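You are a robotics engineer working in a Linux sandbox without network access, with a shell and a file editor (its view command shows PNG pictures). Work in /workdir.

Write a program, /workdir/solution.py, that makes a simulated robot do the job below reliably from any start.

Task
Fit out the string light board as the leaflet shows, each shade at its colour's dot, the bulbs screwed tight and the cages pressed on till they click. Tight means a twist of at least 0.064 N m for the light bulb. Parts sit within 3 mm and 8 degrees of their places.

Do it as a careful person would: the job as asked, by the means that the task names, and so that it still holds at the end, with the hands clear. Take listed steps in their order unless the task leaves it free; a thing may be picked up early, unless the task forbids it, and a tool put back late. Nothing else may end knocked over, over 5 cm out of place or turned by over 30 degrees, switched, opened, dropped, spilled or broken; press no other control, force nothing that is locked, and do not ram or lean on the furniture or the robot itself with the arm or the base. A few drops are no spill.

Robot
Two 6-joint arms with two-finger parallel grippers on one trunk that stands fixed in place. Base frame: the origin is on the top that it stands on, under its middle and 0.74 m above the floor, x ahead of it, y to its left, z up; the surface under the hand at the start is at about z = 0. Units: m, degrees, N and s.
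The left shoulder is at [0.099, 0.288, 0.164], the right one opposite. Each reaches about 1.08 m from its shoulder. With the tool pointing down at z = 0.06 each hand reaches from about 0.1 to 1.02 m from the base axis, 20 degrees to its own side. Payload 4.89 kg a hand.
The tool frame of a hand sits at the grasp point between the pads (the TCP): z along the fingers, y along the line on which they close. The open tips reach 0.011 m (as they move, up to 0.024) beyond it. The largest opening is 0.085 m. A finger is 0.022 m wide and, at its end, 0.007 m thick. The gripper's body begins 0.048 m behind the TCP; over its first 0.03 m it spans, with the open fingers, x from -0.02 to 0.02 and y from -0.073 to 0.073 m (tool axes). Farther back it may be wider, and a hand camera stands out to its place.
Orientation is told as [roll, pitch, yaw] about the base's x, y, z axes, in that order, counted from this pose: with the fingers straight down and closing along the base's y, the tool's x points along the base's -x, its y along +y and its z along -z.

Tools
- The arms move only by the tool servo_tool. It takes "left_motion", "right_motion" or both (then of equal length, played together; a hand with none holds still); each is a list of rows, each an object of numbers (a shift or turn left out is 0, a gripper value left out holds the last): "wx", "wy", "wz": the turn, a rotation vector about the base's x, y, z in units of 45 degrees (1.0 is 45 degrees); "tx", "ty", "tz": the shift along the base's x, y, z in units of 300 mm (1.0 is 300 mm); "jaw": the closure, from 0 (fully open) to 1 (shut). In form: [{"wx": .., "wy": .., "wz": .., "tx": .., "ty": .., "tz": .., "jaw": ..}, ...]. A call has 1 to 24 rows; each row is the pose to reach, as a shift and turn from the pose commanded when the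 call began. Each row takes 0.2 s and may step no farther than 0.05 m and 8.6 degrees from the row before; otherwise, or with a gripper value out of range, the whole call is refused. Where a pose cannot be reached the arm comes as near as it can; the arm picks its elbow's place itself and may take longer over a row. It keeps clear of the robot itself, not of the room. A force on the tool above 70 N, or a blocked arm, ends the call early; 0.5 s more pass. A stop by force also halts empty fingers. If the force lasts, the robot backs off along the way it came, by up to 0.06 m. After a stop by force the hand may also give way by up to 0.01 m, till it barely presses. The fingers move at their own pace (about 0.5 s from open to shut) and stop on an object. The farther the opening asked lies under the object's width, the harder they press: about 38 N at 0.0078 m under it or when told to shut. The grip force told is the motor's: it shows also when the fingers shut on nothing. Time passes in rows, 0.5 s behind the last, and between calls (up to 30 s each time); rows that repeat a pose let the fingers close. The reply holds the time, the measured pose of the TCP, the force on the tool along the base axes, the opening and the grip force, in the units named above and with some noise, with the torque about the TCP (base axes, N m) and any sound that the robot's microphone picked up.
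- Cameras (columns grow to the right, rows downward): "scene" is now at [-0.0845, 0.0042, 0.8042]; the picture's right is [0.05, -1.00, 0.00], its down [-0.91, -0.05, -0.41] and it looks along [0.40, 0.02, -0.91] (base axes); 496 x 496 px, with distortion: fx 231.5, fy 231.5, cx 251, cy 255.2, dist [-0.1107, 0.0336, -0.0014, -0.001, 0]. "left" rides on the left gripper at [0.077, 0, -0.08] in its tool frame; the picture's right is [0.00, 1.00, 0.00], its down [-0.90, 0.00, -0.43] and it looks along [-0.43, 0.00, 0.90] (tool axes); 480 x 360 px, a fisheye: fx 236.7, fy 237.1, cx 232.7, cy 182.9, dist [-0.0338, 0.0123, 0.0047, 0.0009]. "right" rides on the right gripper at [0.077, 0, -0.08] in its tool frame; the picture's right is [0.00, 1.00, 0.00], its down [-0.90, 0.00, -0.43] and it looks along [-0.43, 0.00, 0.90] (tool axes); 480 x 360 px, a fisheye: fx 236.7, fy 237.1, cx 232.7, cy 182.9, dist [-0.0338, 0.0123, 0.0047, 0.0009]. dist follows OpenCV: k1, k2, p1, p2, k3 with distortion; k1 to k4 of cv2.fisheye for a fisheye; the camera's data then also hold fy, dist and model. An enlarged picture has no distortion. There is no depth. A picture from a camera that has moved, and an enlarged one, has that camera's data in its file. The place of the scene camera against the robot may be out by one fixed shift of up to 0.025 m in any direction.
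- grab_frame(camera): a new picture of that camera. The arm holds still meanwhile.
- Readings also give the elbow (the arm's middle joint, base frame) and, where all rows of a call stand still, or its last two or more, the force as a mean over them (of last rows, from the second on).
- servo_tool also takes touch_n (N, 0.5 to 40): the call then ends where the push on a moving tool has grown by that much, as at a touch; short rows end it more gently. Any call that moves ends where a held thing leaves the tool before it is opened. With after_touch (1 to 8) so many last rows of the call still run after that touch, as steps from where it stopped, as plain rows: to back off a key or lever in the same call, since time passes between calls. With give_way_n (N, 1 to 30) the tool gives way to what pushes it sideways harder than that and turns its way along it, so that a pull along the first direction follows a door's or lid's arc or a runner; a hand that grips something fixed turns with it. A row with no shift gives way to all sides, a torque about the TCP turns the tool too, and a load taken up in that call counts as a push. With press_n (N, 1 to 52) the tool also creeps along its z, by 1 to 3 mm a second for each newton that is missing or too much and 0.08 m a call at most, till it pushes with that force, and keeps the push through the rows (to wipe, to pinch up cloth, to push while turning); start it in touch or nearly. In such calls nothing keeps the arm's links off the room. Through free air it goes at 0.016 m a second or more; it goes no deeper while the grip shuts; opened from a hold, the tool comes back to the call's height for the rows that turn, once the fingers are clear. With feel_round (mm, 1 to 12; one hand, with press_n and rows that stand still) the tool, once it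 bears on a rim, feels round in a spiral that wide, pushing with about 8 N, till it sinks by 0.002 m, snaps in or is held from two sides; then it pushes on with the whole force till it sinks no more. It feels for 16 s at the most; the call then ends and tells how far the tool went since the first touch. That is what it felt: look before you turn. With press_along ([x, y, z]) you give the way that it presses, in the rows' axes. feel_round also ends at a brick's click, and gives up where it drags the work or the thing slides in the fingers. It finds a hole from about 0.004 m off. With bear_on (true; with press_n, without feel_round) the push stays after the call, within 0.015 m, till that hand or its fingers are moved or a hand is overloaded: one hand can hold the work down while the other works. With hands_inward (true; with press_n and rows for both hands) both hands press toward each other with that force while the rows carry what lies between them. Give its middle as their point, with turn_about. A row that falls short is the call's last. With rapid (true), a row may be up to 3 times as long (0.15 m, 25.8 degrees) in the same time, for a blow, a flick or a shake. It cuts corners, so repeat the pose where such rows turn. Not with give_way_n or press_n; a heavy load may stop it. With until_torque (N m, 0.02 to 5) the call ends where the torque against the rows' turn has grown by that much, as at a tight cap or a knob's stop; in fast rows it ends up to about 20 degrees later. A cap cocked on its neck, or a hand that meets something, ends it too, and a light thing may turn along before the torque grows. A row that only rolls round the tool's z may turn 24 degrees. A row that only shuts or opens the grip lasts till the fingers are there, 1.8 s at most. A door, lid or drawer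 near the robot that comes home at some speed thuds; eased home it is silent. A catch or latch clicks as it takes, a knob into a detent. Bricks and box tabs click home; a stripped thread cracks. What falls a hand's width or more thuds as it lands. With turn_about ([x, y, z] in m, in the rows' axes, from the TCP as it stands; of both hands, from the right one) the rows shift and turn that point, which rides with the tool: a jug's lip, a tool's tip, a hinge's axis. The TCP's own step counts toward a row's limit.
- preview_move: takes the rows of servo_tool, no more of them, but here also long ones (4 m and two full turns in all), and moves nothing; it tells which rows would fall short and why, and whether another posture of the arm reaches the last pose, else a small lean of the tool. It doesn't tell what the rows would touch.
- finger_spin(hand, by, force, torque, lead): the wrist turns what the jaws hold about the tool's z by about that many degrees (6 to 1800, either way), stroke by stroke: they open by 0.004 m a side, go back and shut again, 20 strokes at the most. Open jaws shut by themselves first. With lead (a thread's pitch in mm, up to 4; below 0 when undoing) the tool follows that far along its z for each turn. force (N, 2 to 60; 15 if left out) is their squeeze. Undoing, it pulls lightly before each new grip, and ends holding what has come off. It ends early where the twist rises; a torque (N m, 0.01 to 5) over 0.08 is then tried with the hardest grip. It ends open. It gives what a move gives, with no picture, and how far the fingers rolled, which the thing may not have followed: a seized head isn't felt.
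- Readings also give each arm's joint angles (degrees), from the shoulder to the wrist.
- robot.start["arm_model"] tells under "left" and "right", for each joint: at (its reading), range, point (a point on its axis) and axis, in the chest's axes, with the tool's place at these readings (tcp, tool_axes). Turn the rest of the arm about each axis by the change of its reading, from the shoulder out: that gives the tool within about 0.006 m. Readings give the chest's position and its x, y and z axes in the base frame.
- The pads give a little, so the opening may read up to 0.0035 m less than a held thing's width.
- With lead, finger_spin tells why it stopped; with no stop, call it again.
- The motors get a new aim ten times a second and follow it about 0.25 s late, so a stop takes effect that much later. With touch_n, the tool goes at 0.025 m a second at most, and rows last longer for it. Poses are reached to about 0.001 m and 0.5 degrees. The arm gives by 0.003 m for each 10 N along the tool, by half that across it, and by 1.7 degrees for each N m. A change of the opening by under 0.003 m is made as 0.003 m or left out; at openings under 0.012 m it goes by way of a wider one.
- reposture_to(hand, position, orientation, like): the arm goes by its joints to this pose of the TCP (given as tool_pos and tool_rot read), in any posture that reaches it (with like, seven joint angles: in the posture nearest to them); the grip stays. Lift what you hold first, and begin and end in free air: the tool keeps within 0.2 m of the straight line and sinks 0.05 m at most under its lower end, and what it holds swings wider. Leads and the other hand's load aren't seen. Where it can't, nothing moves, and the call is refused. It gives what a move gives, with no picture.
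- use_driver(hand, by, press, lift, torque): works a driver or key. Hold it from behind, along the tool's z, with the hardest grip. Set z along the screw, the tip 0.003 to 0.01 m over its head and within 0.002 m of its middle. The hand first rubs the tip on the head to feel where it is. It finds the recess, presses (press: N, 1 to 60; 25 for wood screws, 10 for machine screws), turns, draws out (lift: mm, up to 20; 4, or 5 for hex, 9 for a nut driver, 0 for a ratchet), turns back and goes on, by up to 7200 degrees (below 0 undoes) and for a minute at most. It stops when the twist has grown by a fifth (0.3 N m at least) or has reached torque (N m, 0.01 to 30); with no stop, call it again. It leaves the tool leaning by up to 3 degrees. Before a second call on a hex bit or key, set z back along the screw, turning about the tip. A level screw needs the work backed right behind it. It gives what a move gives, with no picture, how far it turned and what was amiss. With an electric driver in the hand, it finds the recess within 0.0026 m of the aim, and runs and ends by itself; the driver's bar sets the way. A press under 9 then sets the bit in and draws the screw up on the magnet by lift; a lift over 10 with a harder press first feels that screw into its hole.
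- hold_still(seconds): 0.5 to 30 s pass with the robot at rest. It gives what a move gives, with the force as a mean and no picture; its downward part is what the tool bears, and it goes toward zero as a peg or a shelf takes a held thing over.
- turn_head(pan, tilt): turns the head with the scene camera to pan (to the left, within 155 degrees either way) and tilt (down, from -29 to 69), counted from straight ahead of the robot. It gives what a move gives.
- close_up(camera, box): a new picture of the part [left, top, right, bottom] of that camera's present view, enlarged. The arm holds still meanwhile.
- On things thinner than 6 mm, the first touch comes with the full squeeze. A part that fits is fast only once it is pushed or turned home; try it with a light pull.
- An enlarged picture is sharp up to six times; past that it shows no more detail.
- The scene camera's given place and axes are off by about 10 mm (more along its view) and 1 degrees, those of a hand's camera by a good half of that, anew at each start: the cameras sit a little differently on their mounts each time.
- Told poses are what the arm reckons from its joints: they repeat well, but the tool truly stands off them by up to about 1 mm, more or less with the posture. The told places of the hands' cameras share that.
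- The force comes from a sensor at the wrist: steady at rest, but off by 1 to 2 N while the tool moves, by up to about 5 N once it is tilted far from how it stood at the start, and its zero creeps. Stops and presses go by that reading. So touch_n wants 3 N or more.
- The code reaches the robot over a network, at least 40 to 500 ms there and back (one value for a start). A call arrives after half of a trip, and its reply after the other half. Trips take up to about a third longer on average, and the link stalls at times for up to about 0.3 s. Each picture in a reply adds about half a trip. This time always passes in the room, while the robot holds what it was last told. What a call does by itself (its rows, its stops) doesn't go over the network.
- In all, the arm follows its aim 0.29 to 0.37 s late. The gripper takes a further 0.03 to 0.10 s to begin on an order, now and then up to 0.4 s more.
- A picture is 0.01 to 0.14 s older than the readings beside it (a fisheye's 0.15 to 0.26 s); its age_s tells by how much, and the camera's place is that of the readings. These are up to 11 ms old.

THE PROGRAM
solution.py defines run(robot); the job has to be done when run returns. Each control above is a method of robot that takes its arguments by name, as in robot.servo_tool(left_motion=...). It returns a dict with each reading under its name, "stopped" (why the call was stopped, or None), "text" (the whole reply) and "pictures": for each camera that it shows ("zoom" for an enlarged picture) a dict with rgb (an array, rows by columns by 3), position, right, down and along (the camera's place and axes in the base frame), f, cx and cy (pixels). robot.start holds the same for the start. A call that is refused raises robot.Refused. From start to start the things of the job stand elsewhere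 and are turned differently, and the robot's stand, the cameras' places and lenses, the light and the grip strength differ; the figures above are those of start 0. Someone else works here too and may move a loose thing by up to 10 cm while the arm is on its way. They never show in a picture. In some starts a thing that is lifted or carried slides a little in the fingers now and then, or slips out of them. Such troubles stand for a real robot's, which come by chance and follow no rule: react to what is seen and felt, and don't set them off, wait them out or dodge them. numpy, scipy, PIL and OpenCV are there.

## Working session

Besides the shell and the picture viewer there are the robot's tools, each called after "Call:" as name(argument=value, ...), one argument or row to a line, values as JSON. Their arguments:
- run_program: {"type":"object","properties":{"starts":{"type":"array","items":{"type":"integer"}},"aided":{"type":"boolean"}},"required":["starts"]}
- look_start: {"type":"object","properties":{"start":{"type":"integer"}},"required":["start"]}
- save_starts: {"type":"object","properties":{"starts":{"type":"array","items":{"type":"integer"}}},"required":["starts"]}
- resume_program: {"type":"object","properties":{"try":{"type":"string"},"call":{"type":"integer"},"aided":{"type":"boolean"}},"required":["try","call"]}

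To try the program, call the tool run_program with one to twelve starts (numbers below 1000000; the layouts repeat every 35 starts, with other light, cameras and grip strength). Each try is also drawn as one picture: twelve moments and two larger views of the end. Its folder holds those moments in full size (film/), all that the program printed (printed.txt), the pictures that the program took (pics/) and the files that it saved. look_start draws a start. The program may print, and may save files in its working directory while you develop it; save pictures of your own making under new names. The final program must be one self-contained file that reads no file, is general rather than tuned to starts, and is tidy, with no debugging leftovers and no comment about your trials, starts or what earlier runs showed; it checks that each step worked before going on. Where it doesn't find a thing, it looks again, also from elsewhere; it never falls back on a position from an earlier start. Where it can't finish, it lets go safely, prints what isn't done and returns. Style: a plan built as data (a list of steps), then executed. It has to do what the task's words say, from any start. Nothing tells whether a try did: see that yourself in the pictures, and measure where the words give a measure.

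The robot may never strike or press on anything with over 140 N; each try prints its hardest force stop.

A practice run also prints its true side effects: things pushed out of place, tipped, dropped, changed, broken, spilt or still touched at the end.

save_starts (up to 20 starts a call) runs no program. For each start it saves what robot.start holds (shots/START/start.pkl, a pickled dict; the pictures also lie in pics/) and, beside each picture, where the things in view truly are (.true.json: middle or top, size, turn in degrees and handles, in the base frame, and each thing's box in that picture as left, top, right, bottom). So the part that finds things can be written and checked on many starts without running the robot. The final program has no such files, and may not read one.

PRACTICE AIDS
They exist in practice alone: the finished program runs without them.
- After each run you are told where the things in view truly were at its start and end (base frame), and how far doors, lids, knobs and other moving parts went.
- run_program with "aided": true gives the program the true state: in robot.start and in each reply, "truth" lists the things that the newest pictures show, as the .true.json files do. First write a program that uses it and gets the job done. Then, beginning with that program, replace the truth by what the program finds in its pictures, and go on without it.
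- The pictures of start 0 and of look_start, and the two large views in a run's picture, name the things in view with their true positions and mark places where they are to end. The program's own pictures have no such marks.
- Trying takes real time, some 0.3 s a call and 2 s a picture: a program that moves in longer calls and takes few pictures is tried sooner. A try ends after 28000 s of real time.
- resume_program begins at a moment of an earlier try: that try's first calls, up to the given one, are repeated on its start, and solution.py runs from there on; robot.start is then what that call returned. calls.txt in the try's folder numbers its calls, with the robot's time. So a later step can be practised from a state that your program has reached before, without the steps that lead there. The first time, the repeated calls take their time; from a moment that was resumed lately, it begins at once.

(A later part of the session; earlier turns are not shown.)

```bash
cd /workdir && wc -l src/* dev/harness.py && cat build.sh && cat src/a_base.py src/b_arm.py
```

```text
  102 src/a_base.py
  146 src/b_arm.py
  256 src/c_view.py
  272 src/d_find.py
  201 src/e_rig.py
  223 src/f_bench.py
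  396 src/g_job.py
  143 dev/harness.py
 1739 total
#!/bin/bash
# build.sh [final] | [stop N] | [resume RUN STEP [STOP]]
cd /workdir
cat src/*.py > solution.py
[ "$1" = final ] && exit 0
cat dev/harness.py >> solution.py
[ "$1" = stop ] && echo "STOP_AT = $2" >> solution.py
if [ "$1" = resume ]; then python3 - "$2" "$3" "${4:-99}" <<'P'
import sys,pickle,base64
n,b=pickle.load(open(f'/workdir/runs/{sys.argv[1]}/meta.pkl','rb'))['states'][int(sys.argv[2])]
open('/workdir/solution.py','a').write(f"RESUME = ({sys.argv[2]}, {n}, {base64.b64encode(b)!r})\nSTOP_AT = {sys.argv[3]}\n"); print('call',n)
P
fi
python3 -c "
import os; os.chdir('/tmp'); exec(compile(open('/workdir/solution.py').read(),'s','exec'))"
"""Fits out the string light board: rings, shades, bulbs and cages, in the leaflet's order.

Everything is found with the two hand cameras, which are first calibrated on the board's dots.
Each part is looked at before it is taken, once more in the fingers over its socket, and again
when it has been let go. A part that lies on its side is passed to the other hand, which takes it
from its top. Poses are 4 x 4 matrices in the base frame; lengths are in metres.
"""
from collections import namedtuple
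from dataclasses import dataclass

import cv2
import numpy as np
from scipy.optimize import least_squares
from scipy.spatial.transform import Rotation

COLOURS = ("red", "yellow", "green", "blue", "pink")
UP = np.array([0.0, 0.0, 1.0])


class Setback(Exception):
    """A move or a step did not work out; the step may be tried again."""


# ---------------------------------------------------------------- poses

def unit(v):
    v = np.asarray(v, float)
    return v / np.maximum(np.linalg.norm(v, axis=-1, keepdims=True), 1e-12)


def dot(a, b):
    return np.sum(a * b, axis=-1)


def heading(degrees):
    return np.array([np.cos(np.radians(degrees)), np.sin(np.radians(degrees)), 0.0])


def angle_between(a, b):
    return np.degrees(np.arccos(np.clip(dot(unit(a), unit(b)), -1, 1)))


def shift(x=0.0, y=0.0, z=0.0):
    pose = np.eye(4)
    pose[:3, 3] = x, y, z
    return pose


def turn(x=0.0, y=0.0, z=0.0):
    """The rotation whose rotation vector is given in degrees."""
    pose = np.eye(4)
    pose[:3, :3] = cv2.Rodrigues(np.radians([x, y, z]))[0]
    return pose


def frame(origin, z, x=None):
    """The pose with this origin and z axis whose x axis is nearest to x."""
    z = unit(z)
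    if x is None:
        x = np.eye(3)[0 if abs(z[0]) < 0.9 else 1]
    x = unit(x - dot(x, z) * z)
    pose = np.eye(4)
    pose[:3] = np.column_stack([x, np.cross(z, x), z, origin])
    return pose


def inverse(pose):
    back = np.eye(4)
    back[:3, :3] = pose[:3, :3].T
    back[:3, 3] = -pose[:3, 3] @ pose[:3, :3]
    return back


def carry(pose, points):
    """Points of a pose's own frame in the frame around it; pose may be a stack of poses."""
    return points @ np.swapaxes(pose[..., :3, :3], -1, -2) + (pose[:3, 3] if pose.ndim == 2 else pose[:, None, :3, 3])


def turn_between(a, b):
    """The rotation vector, in degrees and base axes, that leads from pose a to pose b."""
    return np.degrees(Rotation.from_matrix(b[..., :3, :3] @ np.swapaxes(a[..., :3, :3], -1, -2)).as_rotvec())


def blend(a, b, share):
    pose = turn(*turn_between(a, b) * share) @ a
    pose[:3, 3] = a[:3, 3] + share * (b[:3, 3] - a[:3, 3])
    return pose


def near(a, b, metres, degrees):
    return np.linalg.norm(a[:3, 3] - b[:3, 3]) < metres and np.linalg.norm(turn_between(a, b)) < degrees


def raised(pose, height):
    return shift(z=max(0.0, height - pose[2, 3])) @ pose


def hand_pose(position, yaw=0.0, tilt=0.0):
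    """Fingers down; at yaw 0 the camera is on the robot's side, and a tilt lifts it over the fingers."""
    return shift(*position) @ turn(z=yaw) @ turn(y=180 + tilt)


# ---------------------------------------------------------------- the robot's body and its surroundings

Solid = namedtuple("Solid", "pose half radius")    # a box of half sizes, grown sideways by a radius

JOINT_LOW = np.array([-160, -88, 8, -58, 25, -168])
JOINT_HIGH = np.array([160, 105, 156, 265, 155, 168])
ARM_FEET = [Solid(shift(0.06, y, 0.1), (0, 0, 0.1), 0.085) for y in (0.42, -0.42)]
HEAD_POST = [
    Solid(shift(0, 0, 0.04), (0, 0, 0.04), 0.046),
    Solid(shift(0.01, 0, 0.09), (0.064, 0.028, 0.012), 0),
    Solid(frame((-0.06, 0, 0.45), (-0.19, 0, 1)), (0, 0, 0.36), 0.022),
]


def distances(points, solids):
    """How far each point is from the nearest of the solids; below zero inside one."""
    nearest = np.full(points.shape[:-1], 1.0)
    for pose, half, radius in solids:
        over = np.abs((points - pose[:3, 3]) @ pose[:3, :3]) - half
        x, y, z = over[..., 0], over[..., 1], over[..., 2]
        side = np.hypot(np.maximum(x, 0), np.maximum(y, 0)) + np.minimum(np.maximum(x, y), 0) - radius
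        gap = np.hypot(np.maximum(side, 0), np.maximum(z, 0)) + np.minimum(np.maximum(side, z), 0)
        nearest = np.minimum(nearest, gap)
    return nearest


def gap_to(balls, solids):
    """For each set of balls (rows of x, y, z, radius), the smallest gap to any of the solids."""
    return (distances(balls[..., :3], solids) - balls[..., 3]).min(axis=-1)


def gap_between(balls, others):
    """For each set of balls, the smallest gap to any of the other balls."""
    a, b = balls[..., :3], others[..., :3]
    apart = np.sqrt(np.abs(dot(a, a)[..., :, None] + dot(b, b)[..., None, :] - 2 * a @ np.swapaxes(b, -1, -2)))
    return (apart - balls[..., :, None, 3] - others[..., None, :, 3]).min(axis=(-1, -2))


def moved_balls(poses, balls):
    centres = carry(poses, balls[:, :3])
    return np.concatenate([centres, np.broadcast_to(balls[:, 3:], centres.shape[:-1] + (1,))], axis=-1)


def tip_reach(opening):
    """How far the finger tips stand beyond the TCP at an opening."""
    return float(np.interp(opening, (0, 0.017, 0.033, 0.043, 0.051, 0.058, 0.068, 0.085),
                           (0.024, 0.0241, 0.0232, 0.0221, 0.0208, 0.0193, 0.0166, 0.011)))


def finger_balls(opening):
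    tip, inner = tip_reach(opening), opening / 2
    one = [(x, inner + 0.0038, tip - back, 0.0038) for x in (-0.0075, 0, 0.0075) for back in (0.0038, 0.012)]
    one += [(x, inner + 0.006, tip - back, 0.006) for x in (-0.0055, 0.0055) for back in (0.022, 0.033)]
    one += [(x, inner + out, tip - back, 0.010) for x in (-0.009, 0.009) for out, back in ((0.01, 0.047), (0.022, 0.052))]
    one += [(0, (inner + 0.076) / 2, (tip - 0.137) / 2, 0.017), (0, 0.054, -0.085, 0.019)]
    return np.array([(x, side * y, z, r) for side in (-1, 1) for x, y, z, r in one])


PALM_BALLS = np.array(
    [(0, y, -0.069, 0.021) for y in (-0.022, 0, 0.022)]
    + [(0, 0, z, 0.041) for z in (-0.115, -0.145, -0.175, -0.205)]
    + [(0.079, 0, -0.095, 0.026), (0.05, 0, -0.11, 0.022)])


def gripper_balls(opening):
    return np.concatenate([finger_balls(opening), PALM_BALLS])


class Arm:
    """One arm's kinematics, worked out as for the left one and mirrored for the right."""

    LINKS = ((0, 1, 3, 0.075), (1, 2, 3, 0.06), (2, 3, 10, 0.052), (3, 4, 3, 0.058),
             (4, 5, 10, 0.041), (5, 6, 3, 0.043), (6, 7, 3, 0.043))
    NEAR_BASE = 16    # so many of the balls make up the foot, the shoulder and the upper arm

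    def __init__(self, side):
        self.side = side
        self.mirror = np.array([1.0, side, 1.0])
        self.base = np.array([0.06, 0.42, 0.164])

    def wrist(self, position, z):
        """The wrist's centre, the arm plane's axes and the fifth joint's axis, all mirrored to the left."""
        centre = position - 0.242 * z
        out = centre - self.base
        span = np.maximum(np.hypot(out[..., 0], out[..., 1]), 1e-6)
        bearing = np.arctan2(out[..., 1], out[..., 0]) + np.arcsin(np.minimum(0.134 / span, 1))
        ahead = np.stack([np.cos(bearing), np.sin(bearing), 0 * bearing], axis=-1)
        across = np.cross(UP, ahead)
        return centre, span, bearing, ahead, across, unit(np.cross(z, across))

    def posture(self, poses):
        """For tool poses: the six joint angles, whether the arm can take them, and the arm's balls."""
        x, z, position = (poses[:, :3, k] * self.mirror for k in (0, 2, 3))
        centre, span, bearing, ahead, across, axis = self.wrist(position, z)
        crook = centre - 0.1 * axis
        reach, rise = dot(crook - self.base, ahead), crook[:, 2] - self.base[2]
        bend = np.arccos(np.clip((reach ** 2 + rise ** 2 - 0.425 ** 2 - 0.392 ** 2) / (2 * 0.425 * 0.392), -1, 1))
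        lean = np.arctan2(reach, rise) - np.arctan2(0.392 * np.sin(bend), 0.425 + 0.392 * np.cos(bend))
        pitch = np.arctan2(-axis[:, 2], dot(axis, ahead))
        joints = np.degrees(np.column_stack([
            -bearing, lean, bend, lean + bend - pitch, np.arccos(np.clip(-dot(z, across), -1, 1)),
            np.arctan2(dot(x, np.cross(z, axis)), -dot(x, axis))]))
        able = ((joints > JOINT_LOW) & (joints < JOINT_HIGH)).all(axis=1) & (span > 0.16) & (reach > 0.03)
        shoulder = self.base - 0.138 * across
        elbow = shoulder + 0.425 * (np.sin(lean)[:, None] * ahead + np.cos(lean)[:, None] * UP)
        ends = [self.base * (1, 1, 0) + 0 * ahead, self.base + 0 * ahead, shoulder, elbow, elbow + 0.131 * across,
                crook + 0.127 * across, crook, centre]
        balls = [np.column_stack([(ends[a] + (ends[b] - ends[a]) * k / count) * self.mirror, np.full(len(poses), radius)])
                 for a, b, count, radius in self.LINKS for k in range(1, count + 1)]
        return joints, able, np.stack(balls, axis=1)

    def roll(self, pose):
        return self.posture(pose[None])[0][0, 5]

    def clockwise_room(self, pose):
        """How many degrees the wrist can still turn a screw in."""
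        return JOINT_HIGH[5] - 4 + self.side * self.roll(pose)

    def sided(self, pose):
        """A pose given for the left hand, as it is for this one."""
        flip = np.diag([*self.mirror, 1])
        return flip @ pose @ flip

    def leg(self, start, goal, swing=False):
        """Close-set poses from start to goal, straight or swinging round the arm's base."""
        rolls = np.radians([self.roll(start), self.roll(goal)])
        a, b = start[:3, 3] * self.mirror, goal[:3, 3] * self.mirror
        count = 2 + int(max(np.linalg.norm(b - a) / 0.006, angle_between(start[:3, 2], goal[:3, 2]) / 2,
                            np.degrees(abs(rolls[1] - rolls[0])) / 3))
        share = np.linspace(0, 1, count)[:, None]
        position = a + share * (b - a)
        if swing:
            first, last = (complex(*(p - self.base)[:2]) for p in (a, b))
            around = (abs(first) + share * (abs(last) - abs(first))) * np.exp(
                1j * (np.angle(first) + share * (np.angle(last) - np.angle(first))))
            position[:, :2] = self.base[:2] + np.column_stack([around.real, around.imag])
        z = unit(start[:3, 2] + share * (goal[:3, 2] - start[:3, 2])) * self.mirror
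        axis = self.wrist(position, z)[-1]
        roll = rolls[0] + share * (rolls[1] - rolls[0])
        x = -np.cos(roll) * axis + np.sin(roll) * np.cross(z, axis)
        x, z, position = x * self.mirror, z * self.mirror, position * self.mirror
        poses = np.tile(np.eye(4), (count, 1, 1))
        poses[:, :3] = np.stack([x, np.cross(z, x), z, position], axis=-1)
        return poses
```

```bash
cd /workdir && cat src/c_view.py src/d_find.py
```

```text
# ---------------------------------------------------------------- cameras and colours

HUES = {"orange": (17, 7, 0.22), "red": (1, 8, 0.22), "yellow": (47, 7, 0.25), "green": (130, 40, 0.13),
        "blue": (219, 20, 0.2), "pink": (334, 16, 0.12), "wood": (33, 8, 0.22)}    # hue, spread, least saturation


def ramp(value, low, high):
    return np.clip((value - low) / (high - low), 0, 1)


def likeness(colour, rgb):
    """How much each pixel, given as a multiple of the table's grey, looks like the colour: 0 to 1."""
    hsv = cv2.cvtColor(rgb.reshape(-1, 1, 3).astype(np.float32), cv2.COLOR_RGB2HSV).reshape(rgb.shape)
    hue, saturation, value = hsv[..., 0], hsv[..., 1], hsv[..., 2]
    if colour in HUES:
        middle, spread, least = HUES[colour]
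        off = (hue - middle + 180) % 360 - 180
        return np.exp(-(off / spread) ** 4 / 2) * ramp(saturation, 0.6 * least, 1.4 * least) * ramp(value, 0.12, 0.22)
    warmth = (np.minimum(rgb[..., 0], rgb[..., 1]) - rgb[..., 2]) / np.maximum(value, 0.05)
    if colour == "black":
        return ramp(value, 0.62, 0.36) * ramp(saturation * value, 0.16, 0.08)
    if colour == "cream":
        return ramp(warmth, 0.025, 0.06) * ramp(saturation, 0.36, 0.26) * ramp(value + 3 * warmth, 0.85, 1.2)
    if colour == "white":
        return ramp(warmth, 0.06, 0.03) * ramp(saturation, 0.2, 0.1) * ramp(value, 1.05, 1.3)
    if colour == "metal":
        return ramp(saturation, 0.3, 0.2)
    return np.maximum.reduce([ramp(saturation, 0.12, 0.24), ramp(value, 0.58, 0.42), ramp(value, 1.1, 1.26)])


def told_pose(picture):
    return frame(picture["position"], picture["along"], np.asarray(picture["right"], float))


def project(picture, local):
    """Pixel positions of points given in the camera's frame."""
    radius = np.maximum(np.hypot(local[..., 0], local[..., 1]), 1e-9)
    if picture.get("model") == "fisheye":
        angle = np.arctan2(radius, local[..., 2])
        scale = angle * np.polyval([*picture["dist"][::-1], 1], angle ** 2) / radius
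    else:
        scale = 1 / np.maximum(local[..., 2], 1e-4)
    return (picture["cx"] + picture["f"] * scale * local[..., 0],
            picture["cy"] + picture.get("fy", picture["f"]) * scale * local[..., 1])


class Camera:
    """A hand camera: its lens, its told place on the hand and the correction found for that place."""

    def __init__(self, picture, tool):
        self.lens = picture
        self.mount = inverse(tool) @ told_pose(picture)
        self.correction = np.eye(4)

    def box_around(self, tool, points):
        """The square part of the picture that shows the points."""
        pixels = np.array(project(self.lens, carry(inverse(tool @ self.mount @ self.correction), points)))
        rows, columns = self.lens["rgb"].shape[:2]
        half = min(np.ptp(pixels, axis=1).max() + 16, rows) / 2
        u, v = np.clip((pixels.min(axis=1) + pixels.max(axis=1)) / 2, half, (columns - half, rows - half))
        return [int(u - half), int(v - half), int(u + half), int(v + half)]


class View:
    """One picture, with its colours scaled by the table's grey and with the robot's body (balls) as a mask."""

    def __init__(self, picture, camera, tool, blockers):
        self.picture, self.camera, self.tool, self.blockers = picture, camera, tool, blockers
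        self.told = told_pose(picture)
        self.rgb = cv2.GaussianBlur(picture["rgb"].astype(np.float32), (0, 0), 0.7)
        table = grid((0.26, 0), (0.28, 0.8), 0.012, 0)
        grey = self.colours(table)[self.sees(table)]
        grey = grey[(grey.min(axis=1) > 0.78 * grey.max(axis=1)) & (grey.min(axis=1) > 60)]
        self.rgb /= np.median(grey, axis=0) if len(grey) > 10 else 150

    @property
    def pose(self):
        return self.told @ self.camera.correction

    @property
    def origin(self):
        return self.pose[:3, 3]

    def pixel_size(self, points):
        return np.linalg.norm(points - self.origin, axis=-1) / self.picture["f"]

    def colours(self, points):
        """The picture's colours at a two-dimensional array of points."""
        u, v = project(self.picture, carry(inverse(self.pose), points))
        return cv2.remap(self.rgb, u.astype(np.float32), v.astype(np.float32), cv2.INTER_LINEAR)

    def sees(self, points):
        """Which points lie in the picture and aren't hidden by the robot."""
        local = carry(inverse(self.pose), points)
        u, v = project(self.picture, local)
        rows, columns = self.rgb.shape[:2]
        depth = np.linalg.norm(local, axis=-1)
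        seen = (u > 3) & (u < columns - 4) & (v > 3) & (v < rows - 4) & (local[..., 2] > 0.56 * depth)
        rays = (local[seen] / depth[seen][:, None]).astype(np.float32)
        centres = carry(inverse(self.pose), self.blockers[:, :3])
        spans, radii = np.linalg.norm(centres, axis=1), self.blockers[:, 3] + 0.0012
        ahead = (spans > radii + 0.012) & (centres[:, 2] > 0)
        along = rays @ centres[ahead].T.astype(np.float32)
        grazing = np.sqrt(spans[ahead] ** 2 - radii[ahead] ** 2)
        seen[seen] = ~((along > grazing) & (along < depth[seen][:, None] + 0.3 * radii[ahead])).any(axis=1)
        return seen


def grid(centre, half, pixel, height):
    """Points on a level plane; rows run along y and columns along x."""
    steps = np.round(np.broadcast_to(half, 2) / pixel).astype(int)
    x, y = np.meshgrid(*(centre[k] + pixel * np.arange(-steps[k], steps[k] + 1) for k in (0, 1)))
    return np.stack([x, y, np.full(x.shape, height)], axis=-1)


# ---------------------------------------------------------------- shapes

def circle(radius, z, count=24, centre=(0, 0)):
    angles = np.linspace(0, 2 * np.pi, count, endpoint=False)
    return np.column_stack([centre[0] + radius * np.cos(angles), centre[1] + radius * np.sin(angles), np.full(count, z)])


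def box_corners(x, y, z):
    return np.array([(a, b, c) for a in x for b in y for c in z], float)


# A patch of one colour in a thing's silhouette: the hull of some points, less what shows through all the holes.
Blot = namedtuple("Blot", "colour weight points holes", defaults=((),))


class Shape:
    """A round part. Each of its pieces is a colour with rows of height, inner and outer radius in millimetres.

    plain: the share of its outline that must lie on edges of a close picture for it to count as seen.
    squash: the share of its width along y that the outline has.
    """

    def __init__(self, kind, pieces, plain=0.5, squash=1.0):
        self.kind, self.plain, self.scale = kind, plain, np.array([1, squash, 1])
        rows = np.concatenate([rows for _, rows in pieces])
        middle = (rows[:, 0].min() + rows[:, 0].max()) / 2
        self.pieces = [(colour, (np.array(rows, float) - (middle, 0, 0)) / 1000) for colour, rows in pieces]
        self.half_length = (rows[:, 0].max() - middle) / 1000
        self.radius = rows[:, 2].max() / 1000
        self.size = np.hypot(self.half_length, self.radius)
        self.flat = self.half_length < self.radius
        self.colour = pieces[-1][0]
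        self.blots = self.make_blots()
        self.balls = self.make_balls()
        self.cover = np.array([(0, 0, k * max(self.half_length - 0.6 * self.radius, 0), 1.15 * self.radius)
                               for k in ((0,) if self.flat else (-1, 0, 1))])

    def make_blots(self):
        def hull(colour):
            return np.concatenate([circle(r, z) for tint, rows in self.pieces if tint == colour for z, _, r in rows])
        if self.flat:
            return [Blot(self.colour, 1, hull(self.colour), [circle(r, z) for z, r, _ in self.pieces[0][1]])]
        if any(colour == "white" for colour, _ in self.pieces):
            return [Blot(self.colour, 0.75, hull(self.colour)), Blot("white", 0.25, hull("white"))]
        return [Blot(self.colour, 1, hull(self.colour))]

    def make_balls(self):
        radius = self.half_length if self.flat else 0.008
        heights = np.linspace(radius - self.half_length, self.half_length - radius, 1 if self.flat else 5)
        rows = np.concatenate([rows for _, rows in self.pieces])
        rings = [circle(max(np.interp(z, rows[:, 0], rows[:, 2]) - radius, 0), z, 10) for z in heights]
        return np.column_stack([np.concatenate(rings), np.full(10 * len(rings), radius)])

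    def contains(self, points):
        radius, z = np.hypot(points[..., 0], points[..., 1]), points[..., 2]
        inside = np.zeros(z.shape, bool)
        for _, rows in self.pieces:
            inside |= (radius >= np.interp(z, rows[:, 0], rows[:, 1])) & (radius < np.interp(z, rows[:, 0], rows[:, 2], 0, 0))
        return inside

    def outline(self, eye):
        """Points of the silhouette seen from the eye, their outward normals and colours, in the part's frame."""
        points, tangents, outward, colours, eye = [], [], [], [], eye / self.scale
        bearing, distance = np.arctan2(eye[1], eye[0]), max(np.hypot(eye[0], eye[1]), 1e-6)
        for colour, rows in self.pieces:
            before = len(points)
            for column, sign in ((2, 1), (1, -1)):
                for k, (z, r) in enumerate(rows[:, [0, column]]):
                    if r == 0:
                        continue
                    spokes = circle(1, 0, 12 + int(r / 0.0006))
                    end = (k == len(rows) - 1) - (k == 0)
                    points += list(spokes * r + z * UP)
                    tangents += list(np.cross(UP, spokes))
                    outward += list(sign * spokes + end * UP)
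                    if end > 0 or sign < 0 or rows[k + 1, 0] - z < 0.003:
                        continue
                    rise, flare = rows[k + 1, 0] - z, rows[k + 1, column] - r
                    cosine = (r + flare / rise * (eye[2] - z)) / distance
                    for side in (-1, 1) if abs(cosine) < 1 else ():
                        spoke = heading(np.degrees(bearing + side * np.arccos(cosine)))
                        for share in np.arange(0.0012, rise, 0.0024) / rise:
                            points.append(spoke * (r + share * flare) + (z + share * rise) * UP)
                            tangents.append(spoke * flare + rise * UP)
                            outward.append(spoke)
            colours += [colour] * (len(points) - before)
        points = np.array(points)
        rays = unit(points - eye)
        normals = unit(np.cross(tangents, rays))
        normals *= np.sign(dot(normals, np.array(outward)))[:, None]
        depths = np.linspace(-self.size, self.size, 90) - dot(points, rays)[:, None]
        passing = (points + 0.00008 * normals)[:, None] + depths[..., None] * rays[:, None]
        free = ~self.contains(passing).any(axis=1)
        return points[free] * self.scale, unit(normals[free] / self.scale), np.array(colours)[free]

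    def solid(self, pose):
        return Solid(pose, (0, 0, self.half_length), self.radius)


RING_PIECES = [("orange", [(0, 13.2, 18), (1.4, 11.8, 18), (6.6, 11.8, 18), (8, 13.2, 18)])]
RING, HELD_RING = Shape("ring", RING_PIECES), Shape("ring", RING_PIECES, squash=0.63)
SHADES = {colour: Shape("shade", [(colour, [(0, 13, 29), (1.2, 11.8, 29), (3, 11.8, 29), (3.01, 26.5, 29), (17, 26.5, 29)])])
          for colour in COLOURS}
BULB = Shape("bulb", [("metal", [(0, 0, 3.5), (4, 0, 6.5), (19, 0, 6.5)]),
                      ("white", [(19, 0, 14.5), (29, 0, 14.5)]),
                      ("cream", [(29, 0, 14.5), (37, 0, 17.7), (43, 0, 18.55), (66.5, 0, 18.55), (71, 0, 16.9), (74, 0, 12)])],
             plain=0.35)
CAGE = Shape("cage", [("black", [(0, 22.4, 25.4), (15.5, 22.4, 25.4)]),
                      ("black", [(39.5, 22.4, 25.4), (56, 22.4, 25.4)]),
                      ("black", [(73, 0, 12.6), (76, 0, 12.6)])], plain=0.3)

# The board's frame lies on the table under its middle socket; x points away from the dots, y to the red one.
SOCKET_Y = 0.078 * np.arange(2, -3, -1)
DOT_X, DOT_Z, DOT_RADIUS = -0.0297, 0.0205, 0.0085
PLANK = Solid(shift(-0.001, -0.014, 0.010), (0.040, 0.230, 0.010), 0)
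SWITCH_BOX = Solid(shift(0, -0.215, 0.030), (0.027, 0.017, 0.012), 0)
SOCKETS = [Solid(shift(0, y, 0.02), (0, 0, height), radius)
           for y in SOCKET_Y for height, radius in ((0.025, 0.016), (0.041, 0.0114))]
SOCKET_COVER = np.array([(0, y, z, 0.02) for y in SOCKET_Y for z in (0.028, 0.048)])
BOARD_BLOTS = [Blot("wood", 0.4, box_corners((-0.041, 0.039), (-0.244, 0.216), (0.02,)))] + [
    Blot(colour, 0.12, circle(DOT_RADIUS, DOT_Z, 12, (DOT_X, y))) for colour, y in zip(COLOURS, SOCKET_Y)]

TABLE = Solid(shift(0.4, 0, -0.05), (0.6, 2, 0.05), 0)
TRAY = Solid(shift(z=0.013), (0.021, 0.146, 0.013), 0)
TRAY_BLOTS = [Blot("wood", 1, box_corners((-0.021, 0.021), (-0.146, 0.146), (0, 0.026)))]

# The leaflet's frame lies under the middle of its lower edge; the sheet leans back along x, before the wall.
LEAFLET_TO_WALL, NEAREST_WALL = 0.19, 0.66
LEAFLET = [Solid(turn(y=20) @ shift(0.01, 0, 0.15), (0.01, 0.212, 0.155), 0),
           Solid(shift(0.13, 0, 0.1), (0.07, 0.212, 0.1), 0)]
LEAFLET_BLOTS = [Blot("anything", 1, carry(turn(y=20), box_corners((0,), (-0.21, 0.21), (0.004, 0.14))))]


def wall_at(x):
    return Solid(shift(x + 0.5), (0.5, 2, 2), 0)


def placed(pose, solids):
    return [solid._replace(pose=pose @ solid.pose) for solid in solids]


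# ---------------------------------------------------------------- finding things

TABLE_CENTRE, TABLE_HALF = (0.33, 0.0), (0.34, 0.72)


def shadow(points, eye, height):
    """Where the rays from the eye through the points meet a level plane."""
    drop = np.maximum(eye[2] - points[:, 2:], 0.02)
    return eye[:2] + (points[:, :2] - eye[:2]) * (eye[2] - height) / drop


def stencil(blot, pose, eye, height, half, pixel):
    """A blot's silhouette on the plane around the pose: positive inside, negative on a band around it."""
    steps = np.round(np.asarray(half) / pixel).astype(int)

    def fill(points):
        corners = (shadow(carry(pose, points), eye, height) - pose[:2, 3]) / pixel + steps
        mask = np.zeros(2 * steps[::-1] + 1, np.uint8)
        return cv2.fillConvexPoly(mask, cv2.convexHull(np.round(16 * corners).astype(np.int32)), 1, shift=4)

    inside = fill(blot.points)
    around = cv2.dilate(inside, cv2.getStructuringElement(cv2.MORPH_ELLIPSE, (7, 7)))
    if blot.holes:
        inside -= np.minimum.reduce([inside] + [fill(hole) for hole in blot.holes])
    around -= inside
    return (blot.weight * (inside / max(inside.sum(), 1) - around / max(around.sum(), 1))).astype(np.float32)


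def match(views, blots, poses, reach, half, pixel):
    """Shifts each pose over the table by up to the reach; gives the best shift of each as (score, pose), best first."""
    centre, height = poses[0][:2, 3], np.mean(carry(poses[0], blots[0].points)[:, 2].clip(0, 0.04))
    half = np.round(np.broadcast_to(half, 2) / pixel) * pixel
    reach = np.round(np.broadcast_to(reach, 2) / pixel) * pixel
    points = grid(centre, half + reach, pixel, height)
    scores, weights = [0.0] * len(poses), [0.0] * len(poses)
    for view in views:
        seen, rgb = view.sees(points).astype(np.float32), view.colours(points)
        for blot in blots:
            like = likeness(blot.colour, rgb).astype(np.float32)
            if blot.colour == "black":    # a cage's windows count as part of it
                like = (like + cv2.morphologyEx(like, cv2.MORPH_CLOSE, np.ones((7, 7)))) / 2
            evidence = (like - 0.5) * seen
            for k, pose in enumerate(poses):
                mask = stencil(blot, pose, view.origin, height, half, pixel)
                scores[k] = scores[k] + cv2.matchTemplate(evidence, mask, cv2.TM_CCORR)
                weights[k] = weights[k] + (cv2.matchTemplate(seen, np.abs(mask), cv2.TM_CCORR) / 2
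                                           if seen.min() == 0 else blot.weight)
    found = []
    for pose, score, weight in zip(poses, scores, weights):
        _, best, _, at = cv2.minMaxLoc((score / np.maximum(weight, 0.8 + 0.3 * (len(views) - 1))).astype(np.float32))
        found.append((best, shift(*(np.array(at) * pixel - reach)) @ pose))
    return sorted(found, key=lambda item: -item[0])


def find_flat(views, blots, half, centre=TABLE_CENTRE, reach=(0.3, 0.45), pixel=0.004):
    """The best place of the board, the tray or the leaflet, which all stand across the table."""
    poses = [shift(*centre) @ turn(z=yaw) for yaw in range(-24, 25, 4)]
    pose = match(views, blots, poses, reach, half, pixel)[0][1]
    return match(views, blots, [pose @ turn(z=yaw) for yaw in np.arange(-3, 3.1)], 0.012, half, pixel * 0.6)[0]


def edge_offsets(view, points, normals, colours, reach):
    """How far outside each point, along its normal, a patch of its colour ends; and how plain that edge is."""
    pixel = view.pixel_size(points)[:, None]
    count = int(2 * max(reach / np.median(pixel), 2)) + 6
    offsets = np.arange(-count, count + 1) * pixel / 2
    rgb = view.colours(points[:, None] + offsets[..., None] * normals[:, None])
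    like = np.zeros(offsets.shape)
    for colour in set(colours):
        like[colours == colour] = likeness(colour, rgb[colours == colour])
    change = np.linalg.norm(rgb[:, 8:-4] - rgb[:, 4:-8], axis=-1)
    inside, outside = np.maximum(like[:, :-12], like[:, 2:-10]), np.minimum(like[:, 12:], like[:, 10:-2])
    plain = np.where(np.isin(colours, ("metal", "white"))[:, None], 0.3, np.clip(inside - outside, 0, 1) + 0.1 * inside)
    offsets = offsets[:, 6:-6]
    strength = change * plain * np.exp(-0.5 * (offsets / np.maximum(reach, 2 * pixel)) ** 2)
    rows, peak = np.arange(len(points)), strength.argmax(axis=1)
    near = np.abs(np.arange(offsets.shape[1]) - peak[:, None]) <= 3
    top = np.maximum(change - 0.75 * change[rows, peak][:, None], 0) * near + 1e-9 * near
    return dot(top, offsets) / top.sum(axis=1), np.minimum(change[rows, peak] * plain[rows, peak] / 0.06, 1)


def robust_step(jacobian, offsets, weights, scale, prior_rows, prior_offsets):
    """The least-squares step that heeds the prior and gives little weight to offsets far beyond the scale."""
    step = np.zeros(jacobian.shape[1])
    for _ in range(6):
        trust = weights / (1 + ((offsets - jacobian @ step) / scale) ** 2) ** 2 / (3 * scale) ** 2
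        step = np.linalg.solve((jacobian.T * trust) @ jacobian + prior_rows.T @ prior_rows,
                               (jacobian.T * trust) @ offsets + prior_rows.T @ prior_offsets)
    return step


def nudged(pose, step):
    """The pose shifted, and turned about its own origin, by a step in base axes."""
    moved = turn(*np.degrees(step[3:6])) @ pose
    moved[:3, 3] = pose[:3, 3] + step[:3]
    return moved


def fit(views, outline, pose, spread, axes=np.eye(3), reach=0.005):
    """Moves a pose till its outline lies on the edges in the views; gives it with the share of edges found.

    spread: how far it may shift along (m) and turn about (degrees) each of the axes.
    """
    first, support = pose, 0.0
    prior = np.kron(np.eye(2), axes.T) / np.r_[spread[:3], np.radians(spread[3:])][:, None]
    for share in (1, 0.7, 0.45, 0.3, 0.2, 0.2):
        rows = []
        for view in views:
            points, normals, colours = outline(carry(inverse(pose), view.origin))
            points, normals = carry(pose, points), normals @ pose[:3, :3].T
            seen = view.sees(points)
            if seen.sum() > 5:
                points, normals = points[seen], normals[seen]
                rows.append(np.column_stack([normals, np.cross(points - pose[:3, 3], normals), *edge_offsets(
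                    view, points, normals, colours[seen], share * reach), view.pixel_size(points)]))
        if not rows:
            return first, 0.0
        rows = np.concatenate(rows)
        scale = np.maximum(0.5 * share * reach, 0.6 * rows[:, 8])
        so_far = np.r_[pose[:3, 3] - first[:3, 3], np.radians(turn_between(first, pose))]
        step = robust_step(rows[:, :6], rows[:, 6], rows[:, 7], scale, prior, -prior @ so_far)
        close = np.abs(rows[:, 6] - rows[:, :6] @ step) < np.maximum(0.0007, rows[:, 8])
        pose, support = nudged(pose, step), np.sum(rows[:, 7] * close) / max(len(rows), 30)
    return pose, support


def best_fit(views, shape, guesses, spread, axes=np.eye(3)):
    """The fit of a part that finds the most edges, from the guesses tried in turn till one is beyond doubt."""
    best = guesses[0], 0.0
    for guess in guesses:
        best = max(best, fit(views, shape.outline, guess, spread, axes), key=lambda item: item[1])
        if best[1] > 1.7 * shape.plain:
            break
    return best


def dot_outline(eye):
    """The rims of the board's five dots."""
    spokes = np.tile(circle(1, 0, 28), (5, 1))
    points = np.repeat([(DOT_X, y, DOT_Z) for y in SOCKET_Y], 28, axis=0) + DOT_RADIUS * spokes
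    normals = unit(np.cross(np.cross(UP, spokes), points - eye))
    return points, normals * np.sign(dot(normals, spokes))[:, None], np.repeat(COLOURS, 28)


def fit_board(views, pose, reach=0.005):
    level = frame((*pose[:2, 3], 0), UP, pose[:3, 0])
    return fit(views, dot_outline, level, (0.02, 0.02, 0.0003, 0.01, 0.01, 5), reach=reach)


def calibrate(views, boards):
    """Corrects a camera's place on its hand from views of the board, each with a rough pose of the board in it.

    Gives the board's pose and the share of the dots' edges that agree with it.
    """
    camera, board = views[0].camera, boards[0]
    sightings = [dot_sightings(view, fit_board([view], rough)[0]) for view, rough in zip(views, boards)]

    def errors(step):
        camera.correction = nudged(np.eye(4), step[:6])
        pose = nudged(board, np.r_[step[6:8], 0, 0, 0, step[8]])
        off = [dot(carry(inverse(view.pose) @ pose, points), planes) for view, (points, planes) in zip(views, sightings)]
        return np.concatenate(off + [step[:6] * (0.02, 0.02, 0.02, 0.01, 0.01, 0.01)])

    step = least_squares(errors, np.zeros(9), x_scale=0.01, loss="soft_l1", f_scale=0.001).x
    step = least_squares(errors, step, x_scale=0.01, loss="cauchy", f_scale=0.0003).x
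    agreed = np.sum(np.abs(errors(step)) < 0.0007) / max(len(errors(step)), 200)
    return nudged(board, np.r_[step[6:8], 0, 0, 0, step[8]]), agreed


def dot_sightings(view, board):
    """The rim points of the dots that the view shows plainly, each with the camera-frame plane it was seen in."""
    back = inverse(view.pose)
    rims, normals, colours = dot_outline(carry(inverse(board), view.origin))
    points, normals = carry(board, rims), normals @ board[:3, :3].T
    offsets, weights = edge_offsets(view, points, normals, colours, 0.002)
    good = view.sees(points) & (weights > 0.5)
    good &= np.repeat(good.reshape(5, -1).mean(axis=1) > 0.6, len(good) // 5)
    rays = unit(carry(back, points + offsets[:, None] * normals))
    normals = normals @ back[:3, :3].T
    return rims[good], unit(normals - dot(normals, rays)[:, None] * rays)[good]


def resting_poses(shape, centre, anyhow=False):
    """The ways a part usually rests at a place on the table; with anyhow, also on top of things and leaning."""
    def lying(tilt, height, step=15):
        return [frame((*centre[:2], height), (turn(z=yaw) @ turn(y=tilt))[:3, 2]) for yaw in range(0, 360, step)]

    upright = shape.half_length + (0.007 if shape is BULB else 0)
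    poses = [shift(*centre[:2], upright)] + ([] if shape.flat else lying(90, shape.radius))
    if shape is BULB or anyhow:
        poses += lying(45, (shape.half_length + shape.radius * (0.3 if shape is BULB else 1)) * 0.7, 30)
    if anyhow:
        poses += [shift(*centre[:2], shape.half_length + 0.02)] + lying(90, shape.radius + 0.015, 30)
        poses += [frame((*centre[:2], shape.half_length), -UP)]
    return poses


def locate(view, shape, pose):
    """The exact pose of a part that is about at this pose, or None if the view doesn't show it there."""
    half = 1.6 * shape.size + 0.012
    for anyhow in (False, True):
        likely = match([view], shape.blots, resting_poses(shape, pose[:3, 3], anyhow), 0.02, half, 0.002)
        guesses = [pose] + [guess for _, guess in likely[:4 if anyhow else 2]]
        found, support = best_fit([view], shape, guesses, (0.008, 0.008, 0.004, 12, 12, 12))
        if support > shape.plain:
            return settled(view, shape, found)
    return None


def settled(view, shape, pose):
    """A pose that is nearly one of rest on the table is fitted again as just that."""
    if shape is RING and pose[2, 2] < 0:
        pose = pose @ turn(x=180)
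    standing = resting_poses(shape, pose[:3, 3])[0]
    for rest in (standing, frame((*pose[:2, 3], shape.radius), pose[:3, 2] * (1, 1, 0))):
        if abs(rest[2, 3] - pose[2, 3]) < 0.0035 and angle_between(rest[:3, 2], pose[:3, 2]) < 7:
            return fit([view], shape.outline, rest, (0.005, 0.005, 0.0001, 0.1, 0.1, 8), reach=0.003)[0]
    return pose


def best_views(views, point, count=3):
    """The views that look most steeply at the point and see all round it."""
    around = point + circle(0.025, 0, 8)
    useful = [view for view in views if view.sees(around).sum() >= 6]
    return sorted(useful, key=lambda view: angle_between(view.origin - point, UP))[:count]


def plan_map(views, colour, points, steepness=6):
    """The likeness to a colour on a grid, as a mean over the views that see each point, the steep ones foremost."""
    total, weight = 0.0, 1e-6
    for view in views:
        steep = unit(view.origin - points)[..., 2] ** steepness * view.sees(points)
        total, weight = total + steep * likeness(colour, view.colours(points)), weight + steep
    return (total / weight).astype(np.float32)


def find_parts(views, shape, ignore, anyhow):
    """The poses that parts of a shape may have as (score, pose); none inside the solids to be ignored."""
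    pixel = 0.003
    points = grid(TABLE_CENTRE, TABLE_HALF, pixel, 0.8 * shape.half_length)
    width = int(1.7 * shape.radius / pixel) | 1
    blobs = cv2.blur(plan_map(views, shape.colour, points), (width, width))
    blobs[distances(points, ignore) < 0] = 0
    found = []
    for _ in range(30):
        _, best, _, (column, row) = cv2.minMaxLoc(blobs)
        if best < (0.12 if shape is RING else 0.25):
            break
        seed = points[row, column]
        cv2.circle(blobs, (column, row), int((shape.radius + 0.008) / pixel), 0, -1)
        steep = best_views(views, seed)
        if steep:
            found += match(steep, shape.blots, resting_poses(shape, seed, anyhow), 0.024, 1.6 * shape.size + 0.012, 0.002)
    return [(score, pose) for score, pose in found if score > 0.15 and distances(pose[:3, 3], ignore) > 0]


def find_clutter(views, known):
    """Boxes round whatever else stands on the table."""
    pixel, height = 0.004, 0.07
    points = grid(TABLE_CENTRE, TABLE_HALF, pixel, 0.008)
    like = plan_map(views, "anything", points, 2)
    glare = np.minimum(cv2.morphologyEx(like, cv2.MORPH_OPEN, np.ones((13, 13))), 0.5)
    taken = (like > 0.5 + 0.7 * glare) & (distances(points, known) > 0.02)
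    taken = cv2.morphologyEx(taken.astype(np.uint8), cv2.MORPH_OPEN, np.ones((3, 3)))
    boxes = []
    for contour in cv2.findContours(taken, cv2.RETR_EXTERNAL, cv2.CHAIN_APPROX_SIMPLE)[0]:
        middle, size, yaw = cv2.minAreaRect(contour)
        pose = shift(*(points[0, 0, :2] + pixel * np.array(middle)), height / 2) @ turn(z=yaw)
        boxes.append(Solid(pose, (*(pixel * np.array(size) / 2), height / 2), pixel))
    return boxes
```

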